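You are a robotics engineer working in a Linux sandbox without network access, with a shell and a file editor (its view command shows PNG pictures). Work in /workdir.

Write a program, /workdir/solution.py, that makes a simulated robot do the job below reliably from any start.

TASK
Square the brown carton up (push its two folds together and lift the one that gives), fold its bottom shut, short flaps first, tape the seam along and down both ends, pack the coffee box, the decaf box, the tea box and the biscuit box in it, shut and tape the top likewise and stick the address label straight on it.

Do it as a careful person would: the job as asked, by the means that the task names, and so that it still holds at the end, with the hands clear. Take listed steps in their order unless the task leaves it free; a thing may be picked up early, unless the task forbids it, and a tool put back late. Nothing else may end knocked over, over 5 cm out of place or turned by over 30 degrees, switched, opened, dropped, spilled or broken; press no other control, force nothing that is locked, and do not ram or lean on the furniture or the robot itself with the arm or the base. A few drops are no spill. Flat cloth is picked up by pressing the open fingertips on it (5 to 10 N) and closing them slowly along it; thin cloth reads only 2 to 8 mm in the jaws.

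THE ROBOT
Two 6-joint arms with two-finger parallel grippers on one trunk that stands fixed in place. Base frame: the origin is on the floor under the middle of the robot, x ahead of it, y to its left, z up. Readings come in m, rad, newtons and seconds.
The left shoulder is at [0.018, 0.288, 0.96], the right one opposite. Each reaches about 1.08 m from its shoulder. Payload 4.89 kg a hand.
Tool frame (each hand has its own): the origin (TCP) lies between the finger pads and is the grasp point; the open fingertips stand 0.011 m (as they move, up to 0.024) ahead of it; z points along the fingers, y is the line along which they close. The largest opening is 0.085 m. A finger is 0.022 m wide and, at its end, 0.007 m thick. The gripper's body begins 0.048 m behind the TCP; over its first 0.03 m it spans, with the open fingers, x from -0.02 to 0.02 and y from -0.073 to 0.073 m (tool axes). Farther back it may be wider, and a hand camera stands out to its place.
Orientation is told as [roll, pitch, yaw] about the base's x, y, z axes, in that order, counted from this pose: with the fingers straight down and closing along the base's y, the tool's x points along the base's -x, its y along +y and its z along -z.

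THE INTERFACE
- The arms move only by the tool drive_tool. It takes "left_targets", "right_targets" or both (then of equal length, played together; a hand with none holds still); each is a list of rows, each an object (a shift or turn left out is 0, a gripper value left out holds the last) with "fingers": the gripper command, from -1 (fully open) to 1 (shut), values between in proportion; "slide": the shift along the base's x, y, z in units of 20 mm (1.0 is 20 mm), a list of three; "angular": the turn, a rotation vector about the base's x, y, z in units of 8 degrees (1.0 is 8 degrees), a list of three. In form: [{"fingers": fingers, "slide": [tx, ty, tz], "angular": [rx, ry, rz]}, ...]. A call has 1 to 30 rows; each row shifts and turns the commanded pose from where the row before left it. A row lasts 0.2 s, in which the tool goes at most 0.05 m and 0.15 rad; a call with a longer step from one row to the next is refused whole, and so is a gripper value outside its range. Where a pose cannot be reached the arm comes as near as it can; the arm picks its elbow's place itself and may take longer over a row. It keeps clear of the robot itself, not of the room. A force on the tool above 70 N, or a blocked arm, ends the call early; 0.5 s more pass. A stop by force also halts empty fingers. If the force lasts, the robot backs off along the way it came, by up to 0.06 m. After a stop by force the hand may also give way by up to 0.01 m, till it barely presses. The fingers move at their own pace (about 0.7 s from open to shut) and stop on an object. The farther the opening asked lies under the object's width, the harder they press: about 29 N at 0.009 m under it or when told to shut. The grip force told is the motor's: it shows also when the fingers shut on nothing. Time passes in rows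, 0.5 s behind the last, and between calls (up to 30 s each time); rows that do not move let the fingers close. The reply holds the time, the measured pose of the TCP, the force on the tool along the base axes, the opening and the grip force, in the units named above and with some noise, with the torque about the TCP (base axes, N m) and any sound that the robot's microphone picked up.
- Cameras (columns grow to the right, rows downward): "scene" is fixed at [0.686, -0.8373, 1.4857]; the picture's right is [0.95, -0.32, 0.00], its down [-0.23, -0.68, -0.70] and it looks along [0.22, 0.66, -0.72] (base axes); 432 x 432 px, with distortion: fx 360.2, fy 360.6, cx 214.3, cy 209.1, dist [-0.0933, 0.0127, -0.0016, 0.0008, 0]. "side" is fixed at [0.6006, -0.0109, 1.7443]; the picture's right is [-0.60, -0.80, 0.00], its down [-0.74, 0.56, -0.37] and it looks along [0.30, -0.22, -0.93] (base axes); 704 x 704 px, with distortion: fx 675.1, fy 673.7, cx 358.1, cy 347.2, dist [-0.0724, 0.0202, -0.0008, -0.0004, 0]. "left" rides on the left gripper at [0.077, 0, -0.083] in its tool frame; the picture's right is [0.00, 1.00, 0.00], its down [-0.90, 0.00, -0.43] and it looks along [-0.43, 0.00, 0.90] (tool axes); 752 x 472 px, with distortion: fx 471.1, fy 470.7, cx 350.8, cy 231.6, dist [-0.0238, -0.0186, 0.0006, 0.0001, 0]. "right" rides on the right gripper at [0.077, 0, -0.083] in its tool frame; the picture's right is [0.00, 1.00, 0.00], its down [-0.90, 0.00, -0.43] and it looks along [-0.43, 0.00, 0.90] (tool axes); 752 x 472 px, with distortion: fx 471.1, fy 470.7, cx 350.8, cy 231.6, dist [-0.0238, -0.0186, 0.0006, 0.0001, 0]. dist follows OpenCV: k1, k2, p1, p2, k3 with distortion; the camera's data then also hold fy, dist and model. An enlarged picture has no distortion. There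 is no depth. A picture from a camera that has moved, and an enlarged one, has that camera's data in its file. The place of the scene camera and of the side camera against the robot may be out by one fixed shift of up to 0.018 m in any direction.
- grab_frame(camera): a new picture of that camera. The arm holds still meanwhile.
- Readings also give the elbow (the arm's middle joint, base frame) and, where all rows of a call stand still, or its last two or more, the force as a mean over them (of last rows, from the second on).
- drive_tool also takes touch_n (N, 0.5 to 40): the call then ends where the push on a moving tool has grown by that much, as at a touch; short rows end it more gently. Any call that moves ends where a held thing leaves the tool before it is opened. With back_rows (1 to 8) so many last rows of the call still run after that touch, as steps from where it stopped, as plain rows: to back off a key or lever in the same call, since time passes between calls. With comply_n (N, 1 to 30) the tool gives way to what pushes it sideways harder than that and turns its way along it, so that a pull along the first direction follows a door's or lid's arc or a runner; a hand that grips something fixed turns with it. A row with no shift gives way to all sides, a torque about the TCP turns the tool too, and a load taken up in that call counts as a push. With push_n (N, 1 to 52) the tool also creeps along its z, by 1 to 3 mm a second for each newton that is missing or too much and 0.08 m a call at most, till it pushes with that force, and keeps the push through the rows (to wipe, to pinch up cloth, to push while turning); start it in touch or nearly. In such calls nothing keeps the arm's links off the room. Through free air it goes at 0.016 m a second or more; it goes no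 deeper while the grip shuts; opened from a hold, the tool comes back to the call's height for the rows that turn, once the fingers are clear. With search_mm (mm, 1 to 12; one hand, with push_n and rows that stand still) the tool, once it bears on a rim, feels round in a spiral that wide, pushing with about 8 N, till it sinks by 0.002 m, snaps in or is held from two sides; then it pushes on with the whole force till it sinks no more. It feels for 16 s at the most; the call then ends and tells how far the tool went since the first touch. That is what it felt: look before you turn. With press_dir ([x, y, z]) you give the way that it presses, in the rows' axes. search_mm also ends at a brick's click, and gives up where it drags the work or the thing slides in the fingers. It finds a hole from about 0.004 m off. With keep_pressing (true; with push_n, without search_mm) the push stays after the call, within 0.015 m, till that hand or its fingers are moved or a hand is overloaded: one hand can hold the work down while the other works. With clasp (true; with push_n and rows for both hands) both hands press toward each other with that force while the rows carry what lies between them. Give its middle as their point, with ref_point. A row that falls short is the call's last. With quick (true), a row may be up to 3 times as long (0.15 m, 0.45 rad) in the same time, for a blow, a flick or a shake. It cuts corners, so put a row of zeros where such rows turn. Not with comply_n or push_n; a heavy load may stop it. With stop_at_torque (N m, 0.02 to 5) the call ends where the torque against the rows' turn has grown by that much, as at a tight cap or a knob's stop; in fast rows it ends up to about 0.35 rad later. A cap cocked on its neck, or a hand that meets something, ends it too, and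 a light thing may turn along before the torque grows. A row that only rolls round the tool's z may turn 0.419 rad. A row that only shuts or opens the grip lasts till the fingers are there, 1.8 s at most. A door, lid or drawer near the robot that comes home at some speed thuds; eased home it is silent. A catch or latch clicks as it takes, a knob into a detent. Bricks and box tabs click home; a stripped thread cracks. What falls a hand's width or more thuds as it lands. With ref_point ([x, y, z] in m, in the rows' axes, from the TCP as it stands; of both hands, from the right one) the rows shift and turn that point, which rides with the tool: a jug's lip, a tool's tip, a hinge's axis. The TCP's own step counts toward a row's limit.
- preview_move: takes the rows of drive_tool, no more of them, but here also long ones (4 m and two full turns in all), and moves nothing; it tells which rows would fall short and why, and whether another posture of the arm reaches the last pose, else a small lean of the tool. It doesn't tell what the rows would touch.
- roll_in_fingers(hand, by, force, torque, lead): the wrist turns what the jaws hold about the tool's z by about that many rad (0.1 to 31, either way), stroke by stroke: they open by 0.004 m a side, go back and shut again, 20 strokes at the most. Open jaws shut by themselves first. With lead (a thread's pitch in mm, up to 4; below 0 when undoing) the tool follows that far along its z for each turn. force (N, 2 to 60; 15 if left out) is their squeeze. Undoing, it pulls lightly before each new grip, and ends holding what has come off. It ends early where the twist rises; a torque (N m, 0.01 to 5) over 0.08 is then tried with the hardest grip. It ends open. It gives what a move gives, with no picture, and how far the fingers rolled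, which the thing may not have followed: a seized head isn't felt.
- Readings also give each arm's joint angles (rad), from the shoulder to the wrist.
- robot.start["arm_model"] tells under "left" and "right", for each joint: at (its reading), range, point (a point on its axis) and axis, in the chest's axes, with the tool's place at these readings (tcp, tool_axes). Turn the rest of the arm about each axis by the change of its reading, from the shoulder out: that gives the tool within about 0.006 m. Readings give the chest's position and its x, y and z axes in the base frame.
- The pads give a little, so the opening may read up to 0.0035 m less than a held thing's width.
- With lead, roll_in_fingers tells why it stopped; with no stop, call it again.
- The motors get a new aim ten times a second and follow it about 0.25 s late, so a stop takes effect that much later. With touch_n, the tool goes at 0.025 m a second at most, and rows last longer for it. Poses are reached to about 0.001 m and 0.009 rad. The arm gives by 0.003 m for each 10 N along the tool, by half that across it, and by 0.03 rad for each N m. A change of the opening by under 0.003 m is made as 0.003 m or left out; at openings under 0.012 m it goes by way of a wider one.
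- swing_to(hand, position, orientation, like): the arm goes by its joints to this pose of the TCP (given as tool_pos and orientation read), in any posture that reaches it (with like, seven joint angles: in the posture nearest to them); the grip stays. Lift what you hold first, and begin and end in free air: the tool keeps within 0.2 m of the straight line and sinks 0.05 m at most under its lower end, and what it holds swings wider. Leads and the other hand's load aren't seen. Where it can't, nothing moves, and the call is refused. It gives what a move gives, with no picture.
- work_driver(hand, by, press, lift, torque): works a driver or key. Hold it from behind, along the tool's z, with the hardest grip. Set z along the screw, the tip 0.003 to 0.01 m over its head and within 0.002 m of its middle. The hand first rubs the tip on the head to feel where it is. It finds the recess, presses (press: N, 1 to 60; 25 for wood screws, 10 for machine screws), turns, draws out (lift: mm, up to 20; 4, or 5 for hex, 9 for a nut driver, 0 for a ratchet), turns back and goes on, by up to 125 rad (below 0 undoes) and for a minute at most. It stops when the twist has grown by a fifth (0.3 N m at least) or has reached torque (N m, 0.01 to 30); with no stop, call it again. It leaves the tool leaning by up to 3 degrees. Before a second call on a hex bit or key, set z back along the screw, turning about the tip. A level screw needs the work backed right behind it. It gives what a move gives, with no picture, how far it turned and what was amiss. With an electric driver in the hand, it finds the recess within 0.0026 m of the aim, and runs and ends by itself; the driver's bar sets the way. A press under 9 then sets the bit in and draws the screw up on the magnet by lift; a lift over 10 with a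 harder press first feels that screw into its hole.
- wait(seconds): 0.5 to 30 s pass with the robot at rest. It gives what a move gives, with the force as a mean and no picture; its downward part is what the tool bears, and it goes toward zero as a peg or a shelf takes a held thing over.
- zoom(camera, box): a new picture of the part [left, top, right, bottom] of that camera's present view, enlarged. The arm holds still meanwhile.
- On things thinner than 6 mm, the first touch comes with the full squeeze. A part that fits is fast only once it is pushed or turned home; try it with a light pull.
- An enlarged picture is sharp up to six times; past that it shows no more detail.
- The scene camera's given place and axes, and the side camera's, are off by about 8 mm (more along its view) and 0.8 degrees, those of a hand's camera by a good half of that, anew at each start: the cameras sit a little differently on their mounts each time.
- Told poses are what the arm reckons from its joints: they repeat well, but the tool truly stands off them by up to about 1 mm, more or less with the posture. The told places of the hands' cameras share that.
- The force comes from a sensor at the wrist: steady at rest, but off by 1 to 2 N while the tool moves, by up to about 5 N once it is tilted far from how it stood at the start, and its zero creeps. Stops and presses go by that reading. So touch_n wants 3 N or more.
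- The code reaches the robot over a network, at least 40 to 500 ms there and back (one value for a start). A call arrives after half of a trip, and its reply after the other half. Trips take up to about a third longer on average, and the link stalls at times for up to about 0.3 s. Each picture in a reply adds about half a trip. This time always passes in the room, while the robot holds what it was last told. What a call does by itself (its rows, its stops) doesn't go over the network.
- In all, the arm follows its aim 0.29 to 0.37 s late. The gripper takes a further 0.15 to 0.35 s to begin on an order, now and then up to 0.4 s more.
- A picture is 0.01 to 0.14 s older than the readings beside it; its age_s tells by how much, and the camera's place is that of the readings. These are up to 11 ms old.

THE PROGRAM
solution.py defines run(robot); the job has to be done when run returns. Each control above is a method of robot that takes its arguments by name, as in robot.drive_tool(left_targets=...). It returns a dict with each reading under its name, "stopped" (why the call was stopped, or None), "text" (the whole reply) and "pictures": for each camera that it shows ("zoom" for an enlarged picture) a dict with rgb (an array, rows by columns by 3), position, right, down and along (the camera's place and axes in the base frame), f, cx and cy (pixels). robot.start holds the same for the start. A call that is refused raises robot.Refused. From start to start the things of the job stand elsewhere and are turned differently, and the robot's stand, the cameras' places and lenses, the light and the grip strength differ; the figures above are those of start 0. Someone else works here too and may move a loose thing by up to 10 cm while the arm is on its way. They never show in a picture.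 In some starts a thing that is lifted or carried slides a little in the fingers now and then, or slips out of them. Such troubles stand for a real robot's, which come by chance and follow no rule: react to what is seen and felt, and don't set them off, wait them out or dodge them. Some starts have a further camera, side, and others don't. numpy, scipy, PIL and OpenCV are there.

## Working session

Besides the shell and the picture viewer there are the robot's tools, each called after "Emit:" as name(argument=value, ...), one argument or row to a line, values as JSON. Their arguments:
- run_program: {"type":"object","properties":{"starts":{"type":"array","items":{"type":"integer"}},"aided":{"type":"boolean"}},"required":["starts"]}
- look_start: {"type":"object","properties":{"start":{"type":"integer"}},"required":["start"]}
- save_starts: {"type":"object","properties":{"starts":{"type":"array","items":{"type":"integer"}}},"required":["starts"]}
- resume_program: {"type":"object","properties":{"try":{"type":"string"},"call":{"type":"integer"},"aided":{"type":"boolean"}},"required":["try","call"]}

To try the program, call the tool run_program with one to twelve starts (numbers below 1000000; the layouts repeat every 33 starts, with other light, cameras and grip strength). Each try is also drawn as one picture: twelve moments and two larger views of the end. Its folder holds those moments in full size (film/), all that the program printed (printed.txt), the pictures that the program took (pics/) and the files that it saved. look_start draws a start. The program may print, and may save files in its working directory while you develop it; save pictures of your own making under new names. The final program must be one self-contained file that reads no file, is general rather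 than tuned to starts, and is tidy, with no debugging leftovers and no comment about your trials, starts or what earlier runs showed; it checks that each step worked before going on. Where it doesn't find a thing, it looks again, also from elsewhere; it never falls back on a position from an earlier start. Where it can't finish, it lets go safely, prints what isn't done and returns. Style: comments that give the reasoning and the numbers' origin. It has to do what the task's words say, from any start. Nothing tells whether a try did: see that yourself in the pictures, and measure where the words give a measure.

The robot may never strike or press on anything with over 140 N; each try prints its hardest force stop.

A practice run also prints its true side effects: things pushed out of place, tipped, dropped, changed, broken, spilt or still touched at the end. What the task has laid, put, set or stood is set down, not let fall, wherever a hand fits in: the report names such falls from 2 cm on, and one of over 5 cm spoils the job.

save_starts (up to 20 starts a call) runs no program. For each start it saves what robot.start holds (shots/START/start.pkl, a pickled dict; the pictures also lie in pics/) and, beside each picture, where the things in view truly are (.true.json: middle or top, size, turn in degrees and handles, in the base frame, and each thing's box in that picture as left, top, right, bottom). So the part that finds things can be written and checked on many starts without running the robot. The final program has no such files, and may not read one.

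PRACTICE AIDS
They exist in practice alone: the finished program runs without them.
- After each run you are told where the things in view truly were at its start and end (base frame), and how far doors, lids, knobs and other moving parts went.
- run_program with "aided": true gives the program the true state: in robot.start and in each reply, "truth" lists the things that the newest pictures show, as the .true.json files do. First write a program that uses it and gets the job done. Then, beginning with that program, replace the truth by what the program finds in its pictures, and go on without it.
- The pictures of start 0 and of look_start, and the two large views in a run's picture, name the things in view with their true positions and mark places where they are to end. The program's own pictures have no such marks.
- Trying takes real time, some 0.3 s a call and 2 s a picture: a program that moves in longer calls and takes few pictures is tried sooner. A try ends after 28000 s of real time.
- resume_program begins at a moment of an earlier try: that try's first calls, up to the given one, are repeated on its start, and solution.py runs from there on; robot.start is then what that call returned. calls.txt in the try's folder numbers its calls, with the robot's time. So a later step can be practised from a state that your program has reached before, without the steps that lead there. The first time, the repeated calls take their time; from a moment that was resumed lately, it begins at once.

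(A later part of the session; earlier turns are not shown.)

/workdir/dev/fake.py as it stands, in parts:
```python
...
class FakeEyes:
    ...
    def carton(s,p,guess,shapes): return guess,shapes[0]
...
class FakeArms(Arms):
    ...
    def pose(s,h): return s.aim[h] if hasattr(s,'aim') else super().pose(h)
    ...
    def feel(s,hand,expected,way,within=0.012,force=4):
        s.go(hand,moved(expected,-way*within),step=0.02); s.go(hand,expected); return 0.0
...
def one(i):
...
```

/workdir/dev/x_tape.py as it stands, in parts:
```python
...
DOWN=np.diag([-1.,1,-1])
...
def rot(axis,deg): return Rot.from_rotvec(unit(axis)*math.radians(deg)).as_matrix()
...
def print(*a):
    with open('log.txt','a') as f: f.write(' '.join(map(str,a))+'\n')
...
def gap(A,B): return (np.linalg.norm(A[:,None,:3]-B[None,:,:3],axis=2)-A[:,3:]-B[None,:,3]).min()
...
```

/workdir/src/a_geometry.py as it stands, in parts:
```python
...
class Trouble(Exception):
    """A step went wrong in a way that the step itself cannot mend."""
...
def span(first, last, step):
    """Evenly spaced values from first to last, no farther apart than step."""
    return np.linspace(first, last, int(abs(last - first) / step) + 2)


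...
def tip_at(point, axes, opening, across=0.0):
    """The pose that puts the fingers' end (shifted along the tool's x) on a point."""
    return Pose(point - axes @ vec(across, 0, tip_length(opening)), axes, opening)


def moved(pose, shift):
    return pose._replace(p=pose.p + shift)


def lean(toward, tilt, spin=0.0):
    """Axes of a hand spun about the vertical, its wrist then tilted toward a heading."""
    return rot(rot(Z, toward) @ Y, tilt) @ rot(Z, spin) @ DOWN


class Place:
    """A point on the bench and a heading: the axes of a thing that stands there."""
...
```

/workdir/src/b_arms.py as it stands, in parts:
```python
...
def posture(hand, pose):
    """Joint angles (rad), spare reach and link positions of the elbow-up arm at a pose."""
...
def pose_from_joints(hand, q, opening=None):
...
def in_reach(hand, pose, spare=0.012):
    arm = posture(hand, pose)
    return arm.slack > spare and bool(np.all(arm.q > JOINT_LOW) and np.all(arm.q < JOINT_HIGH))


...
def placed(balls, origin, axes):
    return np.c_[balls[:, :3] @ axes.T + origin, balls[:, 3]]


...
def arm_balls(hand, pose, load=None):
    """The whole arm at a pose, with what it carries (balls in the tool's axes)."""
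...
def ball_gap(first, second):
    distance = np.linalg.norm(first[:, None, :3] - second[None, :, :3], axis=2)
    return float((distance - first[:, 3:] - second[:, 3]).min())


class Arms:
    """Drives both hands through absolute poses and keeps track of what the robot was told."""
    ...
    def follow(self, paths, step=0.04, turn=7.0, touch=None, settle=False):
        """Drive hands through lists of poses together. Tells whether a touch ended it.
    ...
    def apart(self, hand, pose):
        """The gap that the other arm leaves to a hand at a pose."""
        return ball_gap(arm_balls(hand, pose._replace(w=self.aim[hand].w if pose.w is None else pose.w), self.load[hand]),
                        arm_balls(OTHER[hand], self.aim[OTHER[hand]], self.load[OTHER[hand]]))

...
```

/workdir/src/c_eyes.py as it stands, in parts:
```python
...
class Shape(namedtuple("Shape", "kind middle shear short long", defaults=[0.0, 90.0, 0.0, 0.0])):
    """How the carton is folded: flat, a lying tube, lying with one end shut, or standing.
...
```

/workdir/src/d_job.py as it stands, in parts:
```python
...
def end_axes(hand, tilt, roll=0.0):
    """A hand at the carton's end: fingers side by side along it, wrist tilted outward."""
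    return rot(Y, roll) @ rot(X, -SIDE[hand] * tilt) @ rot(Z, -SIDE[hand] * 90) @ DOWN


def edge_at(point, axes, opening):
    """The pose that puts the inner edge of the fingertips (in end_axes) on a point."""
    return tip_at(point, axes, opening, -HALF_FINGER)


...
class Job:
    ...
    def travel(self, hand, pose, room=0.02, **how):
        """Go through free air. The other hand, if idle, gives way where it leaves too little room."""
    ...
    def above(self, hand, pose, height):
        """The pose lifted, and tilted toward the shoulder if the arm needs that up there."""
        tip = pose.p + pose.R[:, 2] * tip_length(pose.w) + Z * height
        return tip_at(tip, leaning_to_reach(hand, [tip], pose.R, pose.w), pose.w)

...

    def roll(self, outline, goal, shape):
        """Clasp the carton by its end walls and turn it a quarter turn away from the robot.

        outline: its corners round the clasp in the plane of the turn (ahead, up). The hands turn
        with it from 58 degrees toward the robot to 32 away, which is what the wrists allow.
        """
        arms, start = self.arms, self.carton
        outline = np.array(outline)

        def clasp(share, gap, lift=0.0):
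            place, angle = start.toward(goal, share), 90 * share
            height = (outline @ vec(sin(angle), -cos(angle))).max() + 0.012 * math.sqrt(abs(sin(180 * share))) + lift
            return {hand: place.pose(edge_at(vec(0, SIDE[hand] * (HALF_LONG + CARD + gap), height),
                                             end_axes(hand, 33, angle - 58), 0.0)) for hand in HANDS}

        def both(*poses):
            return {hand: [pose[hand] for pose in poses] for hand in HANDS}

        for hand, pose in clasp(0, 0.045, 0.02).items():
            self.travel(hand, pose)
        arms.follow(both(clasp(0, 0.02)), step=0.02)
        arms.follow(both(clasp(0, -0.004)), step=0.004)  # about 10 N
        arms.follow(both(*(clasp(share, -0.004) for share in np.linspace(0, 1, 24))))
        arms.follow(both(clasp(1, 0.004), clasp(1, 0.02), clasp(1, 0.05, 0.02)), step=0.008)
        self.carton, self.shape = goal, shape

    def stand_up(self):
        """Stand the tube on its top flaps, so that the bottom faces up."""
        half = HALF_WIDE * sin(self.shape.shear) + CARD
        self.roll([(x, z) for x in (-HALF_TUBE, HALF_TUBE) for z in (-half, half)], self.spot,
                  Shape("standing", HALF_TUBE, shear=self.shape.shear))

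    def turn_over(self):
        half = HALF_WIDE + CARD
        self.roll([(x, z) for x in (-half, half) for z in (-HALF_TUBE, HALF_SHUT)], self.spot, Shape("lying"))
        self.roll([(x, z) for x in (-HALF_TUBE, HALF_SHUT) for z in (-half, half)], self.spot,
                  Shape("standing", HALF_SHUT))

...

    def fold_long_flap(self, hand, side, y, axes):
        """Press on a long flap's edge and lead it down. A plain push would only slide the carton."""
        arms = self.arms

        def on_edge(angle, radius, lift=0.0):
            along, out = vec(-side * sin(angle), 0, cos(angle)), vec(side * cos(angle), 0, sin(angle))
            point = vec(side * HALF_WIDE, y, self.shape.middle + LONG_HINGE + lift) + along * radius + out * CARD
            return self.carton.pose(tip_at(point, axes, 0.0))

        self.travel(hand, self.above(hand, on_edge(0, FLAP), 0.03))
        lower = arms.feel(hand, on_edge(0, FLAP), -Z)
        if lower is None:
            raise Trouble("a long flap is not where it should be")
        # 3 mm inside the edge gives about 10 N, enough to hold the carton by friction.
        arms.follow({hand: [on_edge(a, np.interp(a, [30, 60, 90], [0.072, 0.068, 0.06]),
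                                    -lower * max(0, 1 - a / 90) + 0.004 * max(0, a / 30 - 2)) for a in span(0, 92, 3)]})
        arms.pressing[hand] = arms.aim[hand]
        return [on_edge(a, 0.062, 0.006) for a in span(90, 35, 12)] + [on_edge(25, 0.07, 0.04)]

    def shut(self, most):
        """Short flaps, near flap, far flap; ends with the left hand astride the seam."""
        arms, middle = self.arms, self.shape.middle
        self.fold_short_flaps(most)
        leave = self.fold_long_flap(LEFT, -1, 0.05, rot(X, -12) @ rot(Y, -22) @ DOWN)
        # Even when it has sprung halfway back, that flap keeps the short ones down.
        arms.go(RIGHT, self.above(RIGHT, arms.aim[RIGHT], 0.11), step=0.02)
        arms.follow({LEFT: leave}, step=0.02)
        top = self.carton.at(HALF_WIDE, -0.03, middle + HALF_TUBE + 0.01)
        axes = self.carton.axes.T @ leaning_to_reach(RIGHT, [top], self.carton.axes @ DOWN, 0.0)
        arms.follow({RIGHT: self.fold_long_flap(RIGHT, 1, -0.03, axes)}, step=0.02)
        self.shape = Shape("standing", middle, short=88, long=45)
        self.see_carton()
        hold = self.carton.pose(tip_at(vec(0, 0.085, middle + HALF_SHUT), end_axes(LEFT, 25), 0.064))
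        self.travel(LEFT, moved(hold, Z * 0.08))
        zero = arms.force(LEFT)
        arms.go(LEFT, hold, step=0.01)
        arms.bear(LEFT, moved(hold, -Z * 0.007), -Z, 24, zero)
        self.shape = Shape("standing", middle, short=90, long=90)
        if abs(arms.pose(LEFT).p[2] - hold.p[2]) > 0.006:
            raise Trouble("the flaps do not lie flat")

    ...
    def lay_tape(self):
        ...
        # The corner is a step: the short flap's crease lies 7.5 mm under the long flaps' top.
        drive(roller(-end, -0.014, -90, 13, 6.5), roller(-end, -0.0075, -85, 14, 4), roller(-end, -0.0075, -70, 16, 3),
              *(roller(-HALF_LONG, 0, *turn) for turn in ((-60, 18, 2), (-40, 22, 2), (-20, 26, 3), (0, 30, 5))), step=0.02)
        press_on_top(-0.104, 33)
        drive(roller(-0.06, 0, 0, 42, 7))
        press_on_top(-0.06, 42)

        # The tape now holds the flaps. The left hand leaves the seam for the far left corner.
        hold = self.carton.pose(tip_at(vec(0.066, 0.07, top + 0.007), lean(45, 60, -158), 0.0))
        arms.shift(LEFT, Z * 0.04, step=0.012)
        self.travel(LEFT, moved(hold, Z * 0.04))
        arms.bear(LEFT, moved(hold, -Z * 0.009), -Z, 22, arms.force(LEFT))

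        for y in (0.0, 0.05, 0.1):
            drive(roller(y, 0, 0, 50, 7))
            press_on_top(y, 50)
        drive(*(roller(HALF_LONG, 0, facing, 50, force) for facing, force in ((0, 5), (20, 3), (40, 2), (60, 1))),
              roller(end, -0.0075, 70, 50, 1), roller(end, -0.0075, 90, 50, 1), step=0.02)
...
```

```bash
cd /workdir; cat > /tmp/s2.py <<'E'
import sys; sys.path.insert(0,'/workdir/dev')
from fake import *
def roller(C,top,y,z,facing,trail,off=0.0):
    normal=vec(0,sin(facing),cos(facing)); nose,side=vec(0,-sin(trail),-cos(trail)),vec(0,-cos(trail),sin(trail))
    gun=np.c_[nose,side,np.cross(nose,side)]; lever=gun@(GUN_ROLLER-GUN_GRIP)
    return C.pose(Pose(vec(0,y,top+z)+normal*(ROLLER_RADIUS+off)-lever,gun@DOWN,0.02))
wheel=[(0.131+0.034*cos(a),0.024+0.034*sin(a),0.029,0.03) for a in range(0,360,45)]
balls=np.vstack([rod((-0.055,0,0.03),(0.06,0,0.03),0.017),wheel,*(rod((0.19,-0.015,z),(0.23,-0.033,z),0.014) for z in (0.014,0.044))])
load=placed(balls-(*GUN_GRIP,0),0,DOWN)
spots=[(0.57,-0.15),(0.58,-0.19),(0.62,-0.08),(0.69,-0.07),(0.67,-0.19),(0.73,-0.12),(0.775,-0.06)]
end=0.1135
for s in spots:
  C=Place((*s,0.74),17)
  for top in (0.1805,0.109):
    R=[roller(C,top,*a) for a in ((-end,-0.05,-90,13,0.05),(-end,-0.05,-90,13),(-0.104,0,0,33),(-0.06,0,0,42),(0,0,0,50),(0.05,0,0,50),(0.11,0,0,50),(end,-0.01,90,50),(end,-0.055,90,50),(end,-0.05,90,25,0.045),(end,0.06,90,16,0.06))]
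    B=[arm_balls(RIGHT,p,load) for p in R]
    h1=C.pose(tip_at(vec(0,0.085,top),end_axes(LEFT,25),0.064))
    res=[]
    for y,az,t,sp in itertools.product((0.05,0.07,0.09),(35,45,55,65,75),(50,60,68),(-158,-140,-175)):
        h=C.pose(tip_at(vec(0.066,y,top+0.007),lean(az,t,sp),0.0))
        if in_reach(LEFT,h) and in_reach(LEFT,moved(h,Z*0.04)):
            A=arm_balls(LEFT,h); res.append((round(1000*min(ball_gap(A,b) for b in B[3:])),y,az,t,sp))
    res.sort(reverse=True)
    print(s,top,'q5',np.round([posture(RIGHT,p).q[4] for p in (R[0],R[6],R[8])],2),'q6',np.round([posture(RIGHT,p).q[5] for p in (R[0],R[1],R[6],R[8])],2),'h1',[round(1000*ball_gap(arm_balls(LEFT,h1),b)) for b in B[:4]],res[:2],[r[0] for r in res if r[1:]==(0.07,45,60,-158)],[r[0] for r in res if r[1:]==(0.07,55,60,-158)],[r[0] for r in res if r[1:]==(0.07,65,60,-158)])
E
python3 /tmp/s2.py
```

```text
(0.57, -0.15) 0.1805 q5 [0.98 2.1  2.13] q6 [2.91 2.91 2.27 2.27] h1 [186, 138, 75, 15] [(39, 0.07, 35, 68, -158), (38, 0.07, 55, 68, -175)] [37] [29] [0]
(0.57, -0.15) 0.109 q5 [0.98 2.1  2.13] q6 [2.91 2.91 2.27 2.27] h1 [186, 138, 75, 15] [(39, 0.07, 35, 68, -158), (38, 0.07, 55, 68, -175)] [37] [29] [0]
(0.58, -0.19) 0.1805 q5 [0.86 2.02 2.06] q6 [2.91 2.91 2.27 2.27] h1 [186, 138, 75, 15] [(39, 0.07, 45, 68, -175), (39, 0.07, 35, 68, -158)] [37] [30] [11]
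(0.58, -0.19) 0.109 q5 [0.86 2.02 2.06] q6 [2.91 2.91 2.27 2.27] h1 [186, 138, 75, 15] [(39, 0.07, 45, 68, -175), (39, 0.07, 35, 68, -158)] [37] [30] [11]
(0.62, -0.08) 0.1805 q5 [1.21 2.12 2.15] q6 [2.91 2.91 2.27 2.27] h1 [186, 138, 75, 17] [(38, 0.07, 45, 68, -140), (38, 0.07, 45, 68, -158)] [37] [28] [-14]
(0.62, -0.08) 0.109 q5 [1.21 2.12 2.15] q6 [2.91 2.91 2.27 2.27] h1 [186, 138, 75, 17] [(39, 0.07, 35, 68, -158), (38, 0.07, 45, 68, -140)] [37] [28] [-14]
(0.69, -0.07) 0.1805 q5 [1.24 2.05 2.07] q6 [2.91 2.91 2.27 2.27] h1 [186, 138, 75, 18] [(38, 0.07, 45, 68, -140), (38, 0.07, 45, 68, -158)] [37] [29] [-15]
(0.69, -0.07) 0.109 q5 [1.24 2.05 2.07] q6 [2.91 2.91 2.27 2.27] h1 [186, 138, 75, 18] [(38, 0.07, 45, 68, -140), (38, 0.07, 45, 68, -158)] [37] [29] [-15]
(0.67, -0.19) 0.1805 q5 [0.95 1.9  1.93] q6 [2.91 2.91 2.27 2.27] h1 [186, 138, 75, 15] [(39, 0.07, 45, 68, -175), (38, 0.07, 55, 68, -175)] [37] [29] [5]
(0.67, -0.19) 0.109 q5 [0.95 1.9  1.93] q6 [2.91 2.91 2.27 2.27] h1 [186, 138, 75, 15] [(39, 0.07, 45, 68, -175), (39, 0.07, 35, 68, -158)] [37] [29] [5]
(0.73, -0.12) 0.1805 q5 [1.14 1.93 1.96] q6 [2.91 2.91 2.27 2.27] h1 [186, 138, 75, 17] [(38, 0.07, 45, 68, -140), (38, 0.07, 45, 68, -158)] [37] [28] [-11]
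(0.73, -0.12) 0.109 q5 [1.14 1.93 1.96] q6 [2.91 2.91 2.27 2.27] h1 [186, 138, 75, 17] [(38, 0.07, 45, 68, -140), (38, 0.07, 45, 68, -158)] [37] [28] [-11]
(0.775, -0.06) 0.1805 q5 [1.27 1.97 1.99] q6 [2.91 2.91 2.27 2.27] h1 [186, 138, 75, 18] [(34, 0.09, 45, 50, -175), (34, 0.07, 55, 68, -158)] [] [30] [-14]
(0.775, -0.06) 0.109 q5 [1.27 1.97 1.99] q6 [2.91 2.91 2.27 2.27] h1 [186, 138, 75, 18] [(37, 0.07, 45, 60, -158), (37, 0.07, 45, 50, -158)] [37] [30] [-14]
```

```bash
cd /workdir; python3 - <<'E'
s=open('src/d_job.py').read()
old=s[s.index('    def fold_long_flap('):s.index('    def shut(self')]
new='''    def fold_long_flap(self, hand, side, y, axes):
        """Press on a long flap's edge and lead it down. A plain push would only slide the carton.

        axes gives the hand's axes for each angle of the flap. Gives the way to let the flap up again.
        """
        arms = self.arms

        def on_edge(angle, radius, lift=0.0):
            along, out = vec(-side * sin(angle), 0, cos(angle)), vec(side * cos(angle), 0, sin(angle))
            point = vec(side * HALF_WIDE, y, self.shape.middle + LONG_HINGE + lift) + along * radius + out * CARD
            return self.carton.pose(tip_at(point, axes(angle), 0.0))

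        self.travel(hand, self.above(hand, on_edge(0, FLAP), 0.03))
        lower = arms.feel(hand, on_edge(0, FLAP), -Z)
        if lower is None:
            raise Trouble("a long flap is not where it should be")
        # 3 mm inside the edge gives about 10 N, enough to hold the carton by friction.
        arms.follow({hand: [on_edge(a, np.interp(a, [30, 60, 90], [0.072, 0.068, 0.06]),
                                    -lower * max(0, 1 - a / 90) + 0.004 * max(0, a / 30 - 2)) for a in span(0, 92, 3)]})
        arms.pressing[hand] = arms.aim[hand]
        return [on_edge(a, 0.062, 0.006) for a in span(90, 35, 12)] + [on_edge(25, 0.07, 0.04)]

'''
s=s.replace(old,new)
s=s.replace('leave = self.fold_long_flap(LEFT, -1, 0.05, rot(X, -12) @ rot(Y, -22) @ DOWN)','leave = self.fold_long_flap(LEFT, -1, 0.06, lambda angle: rot(X, -14) @ rot(Y, -20 - angle / 5) @ DOWN)')
s=s.replace('self.fold_long_flap(RIGHT, 1, -0.03, axes)','self.fold_long_flap(RIGHT, 1, -0.03, lambda angle: axes)')
s=s.replace('''        hold = self.carton.pose(tip_at(vec(0.066, 0.07, top + 0.007), lean(45, 60, -158), 0.0))
''','''        holds = [self.carton.pose(tip_at(vec(0.066, 0.07, top + 0.007), lean(toward, 60, -158), 0.0))
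                 for toward in (45, 50, 55)]
        hold = next((pose for pose in holds if in_reach(LEFT, moved(pose, Z * 0.04), 0.006)), holds[-1])
''')
old=s[s.index('    def roll(self'):s.index('    def stand_up')]
new='''    def clasp(self, outline, goal, turn, shape):
        """Clasp the carton by its end walls and move it to a goal, turning it away from the robot.

        outline: its corners round the clasp in the plane of the turn (ahead, up). The hands turn
        with it, so they begin tilted toward the robot, the more the farther off the carton stands.
        """
        arms, start = self.arms, self.carton
        outline = np.array(outline)

        def hands(share, gap, lift=0.0):
            place, angle = start.toward(goal, share), turn * share
            height = (outline @ vec(sin(angle), -cos(angle))).max() + 0.012 * math.sqrt(abs(sin(180 * share))) + lift
            return {hand: place.pose(edge_at(vec(0, SIDE[hand] * (HALF_LONG + CARD + gap), height),
                                             end_axes(hand, 33, angle - first), 0.0)) for hand in HANDS}

        def both(*poses):
            return {hand: [pose[hand] for pose in poses] for hand in HANDS}

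        for first in range(58 if turn else 30, 84, 4):
            if all(in_reach(hand, hands(1, 0, 0.02)[hand], 0.006) for hand in HANDS):
                break
        for hand, pose in hands(0, 0.045, 0.02).items():
            self.travel(hand, pose)
        arms.follow(both(hands(0, 0.02)), step=0.02)
        arms.follow(both(hands(0, -0.004)), step=0.004)  # about 10 N
        arms.follow(both(*(hands(share, -0.004) for share in np.linspace(0, 1, 24))))
        arms.follow(both(hands(1, 0.004), hands(1, 0.02), hands(1, 0.05, 0.02)), step=0.008)
        self.carton, self.shape = goal, shape

'''
s=s.replace(old,new)
s=s.replace('''        self.roll([(x, z) for x in (-HALF_TUBE, HALF_TUBE) for z in (-half, half)], self.spot,
                  Shape("standing", HALF_TUBE, shear=self.shape.shear))''','''        self.clasp(itertools.product((-HALF_TUBE, HALF_TUBE), (-half, half)), self.spot, 90,
                   Shape("standing", HALF_TUBE, shear=self.shape.shear))''')
s=s.replace('''        self.roll([(x, z) for x in (-half, half) for z in (-HALF_TUBE, HALF_SHUT)], self.spot, Shape("lying"))
        self.roll([(x, z) for x in (-HALF_TUBE, HALF_SHUT) for z in (-half, half)], self.spot,
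                  Shape("standing", HALF_SHUT))''','''        self.clasp(itertools.product((-half, half), (-HALF_TUBE, HALF_SHUT)), self.spot, 90, Shape("lying"))
        self.clasp(itertools.product((-HALF_TUBE, HALF_SHUT), (-half, half)), self.spot, 90, Shape("standing", HALF_SHUT))''')
s=s.replace('outline = np.array(outline)','outline = np.array(list(outline))')
open('src/d_job.py','w').write(s)
E
cat > /tmp/s3.py <<'E'
import sys; sys.path.insert(0,'/workdir/dev')
import fake; from fake import *
orig=fake.Arms.route
def route(s,hand,goal,obst,margin=0.012):
    p=orig(s,hand,goal,obst,margin)
    if p is None:
        st=s.aim[hand]; print('FAIL',hand,np.round(st.p,2),np.round(posture(hand,st).q,2),np.round(goal.p,2),np.round(posture(hand,goal).q,2),posture(hand,goal).slack)
        for lift in (0,0.1,0.2):
          q0,q1=posture(hand,moved(st,Z*lift)).q,posture(hand,moved(goal,Z*lift)).q
          for q in np.linspace(q0,q1,6):
            P=pose_from_joints(hand,q,0.02); B=arm_balls(hand,P,s.load[hand]); print(lift,np.round(P.p,2),round(s.apart(hand,P)*1000),[round(b.gap(B)*1000) for b in obst])
    return p
fake.Arms.route=route
print(one(int(sys.argv[1])))
E
python3 /tmp/s3.py 5 | tail -22; python3 dev/fake.py 29 | cut -c1-260
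```

```text
0.2 [0.64 0.02 1.2 ] -61 [431, 247, 408, 591, 551, 638, 245, 471, 407]
0.2 [0.59 0.16 1.13] -49 [364, 215, 364, 588, 630, 722, 275, 363, 324]
FAIL right [ 0.79 -0.45  0.84] [-0.23  0.71  1.39  2.1   1.57 -0.23] [ 0.66 -0.24  0.99] [-0.06  0.73  2.2   4.5   1.21  2.91] 0.4459235795321791
0 [ 0.79 -0.45  0.84] 393 [69, 232, 417, -62]
0 [ 0.82 -0.42  0.83] 350 [48, 180, 409, -48]
0 [ 0.83 -0.38  0.85] 314 [70, 128, 325, -11]
0 [ 0.81 -0.33  0.89] 263 [58, 107, 285, 52]
0 [ 0.75 -0.28  0.94] 229 [25, 91, 318, 128]
0 [ 0.66 -0.24  0.99] 186 [48, 48, 321, 209]
0.1 [ 0.79 -0.45  0.94] 422 [169, 255, 433, -62]
0.1 [ 0.83 -0.42  0.94] 369 [154, 190, 420, -50]
0.1 [ 0.84 -0.38  0.96] 316 [179, 153, 346, -14]
0.1 [ 0.82 -0.33  1.  ] 281 [167, 182, 333, 49]
0.1 [ 0.76 -0.28  1.04] 260 [131, 160, 386, 126]
0.1 [ 0.66 -0.24  1.09] 213 [148, 67, 332, 209]
0.2 [ 0.79 -0.45  1.04] 425 [269, 300, 469, -62]
0.2 [ 0.83 -0.42  1.05] 378 [262, 244, 455, -50]
0.2 [ 0.84 -0.38  1.07] 344 [291, 231, 397, -15]
0.2 [ 0.82 -0.33  1.11] 330 [280, 281, 407, 47]
0.2 [ 0.76 -0.28  1.15] 299 [240, 247, 454, 124]
0.2 [ 0.66 -0.24  1.19] 241 [248, 151, 369, 209]
5 e=0.53 y0=-0.08 md,mt n=231 10s arms=3@fold_long_fl hand-fixed=-7@grip | tape the top: no free way for the right hand to [ 0.66 -0.24  0.99] tape>lay_tape>travel
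29 e=0.69 y0=-0.06 mc,md,mt,mb n=291 15s arms=-1@fold_long_fl hand-fixed=-7@grip | ok
```

```bash
cd /workdir; sed -n '/^def run/,$p' runs/036_start10/solution.py | tail -25; python3 dev/mont.py 036 4 330; cat runs/036_start10/calls.txt | tail -3
```

```text
def run(robot):
    b=Bot(robot); b.cams={c:robot.grab_frame(camera=c)['pictures'][c] for c in ('side','scene')}
    F=rot(Z,9); ex,ey=F[:,0],F[:,1]; M=V(0.668,-0.135,0.75)-ey*0.075
    def look(): b.pic('side'); print([(t['centre'],t['yaw']) for t in b.truth if t['name']=='brown carton'])
    for w,Fn in ((0.085,10),(0.04,10)):
        R=F@DOWN; P=M+Z*(tipext(w)+0.015)
        b.go(right=(P+Z*0.05,R,w)); b.go(right=(P,)); b.go(right=(P-Z*0.03,),touch_n=4,step=0.004)
        b.by(right=-Z*0.003,step=0.003); b.by(right=-ey*0.04,step=0.005); look()
        p,R=b.cmd[R_]; b.go(right=(p,rot(Z,10)@R),turn=0.04); look(); b.by(right=Z*0.05)
    b.go(right=(V(0.6,-0.45,1.05),DOWN))
    G=rot(Z,21); lx,ly=G[:,0],G[:,1]; C=V(0.91,0.062,0.815); E=C-lx*0.08
    p,R=look_pose(E-lx*0.08+ly*0.13+Z*0.06,E+lx*0.02,-lx); 
    R=frame(rot(ly,25)@lx,Z); 
    for s in (1,-1):
        k=ik(L,E,R); print(k['q'],k['w1out'],R[:,0]); R=R@rot(Z,180)
    Ra=min((R,R@rot(Z,180)),key=lambda R:abs(ik(L,E,R)['q'][5]))
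    P=E+lx*0.02-Ra[:,2]*0.024
    b.go(left=(P-lx*0.06+Z*0.1,Ra,0.03)); b.go(left=(P-lx*0.05,)); b.pic('left'); b.go(left=(P,),step=0.008); b.pic('left')
    b.grip(left=0); b.pic('left'); b.zoom('scene',C,0.13)
    for d in (Z*0.01,Z*0.02-lx*0.005,Z*0.03-lx*0.01,Z*0.05,Z*0.05):
        b.by(left=d,step=0.005); b.zoom('scene',C+Z*0.03,0.15); b.tr('label')
    b.pic('left')
/workdir/runs/036_start10 16
38 45.6 s drive_tool
39 45.7 s zoom
40 45.9 s grab_frame
```

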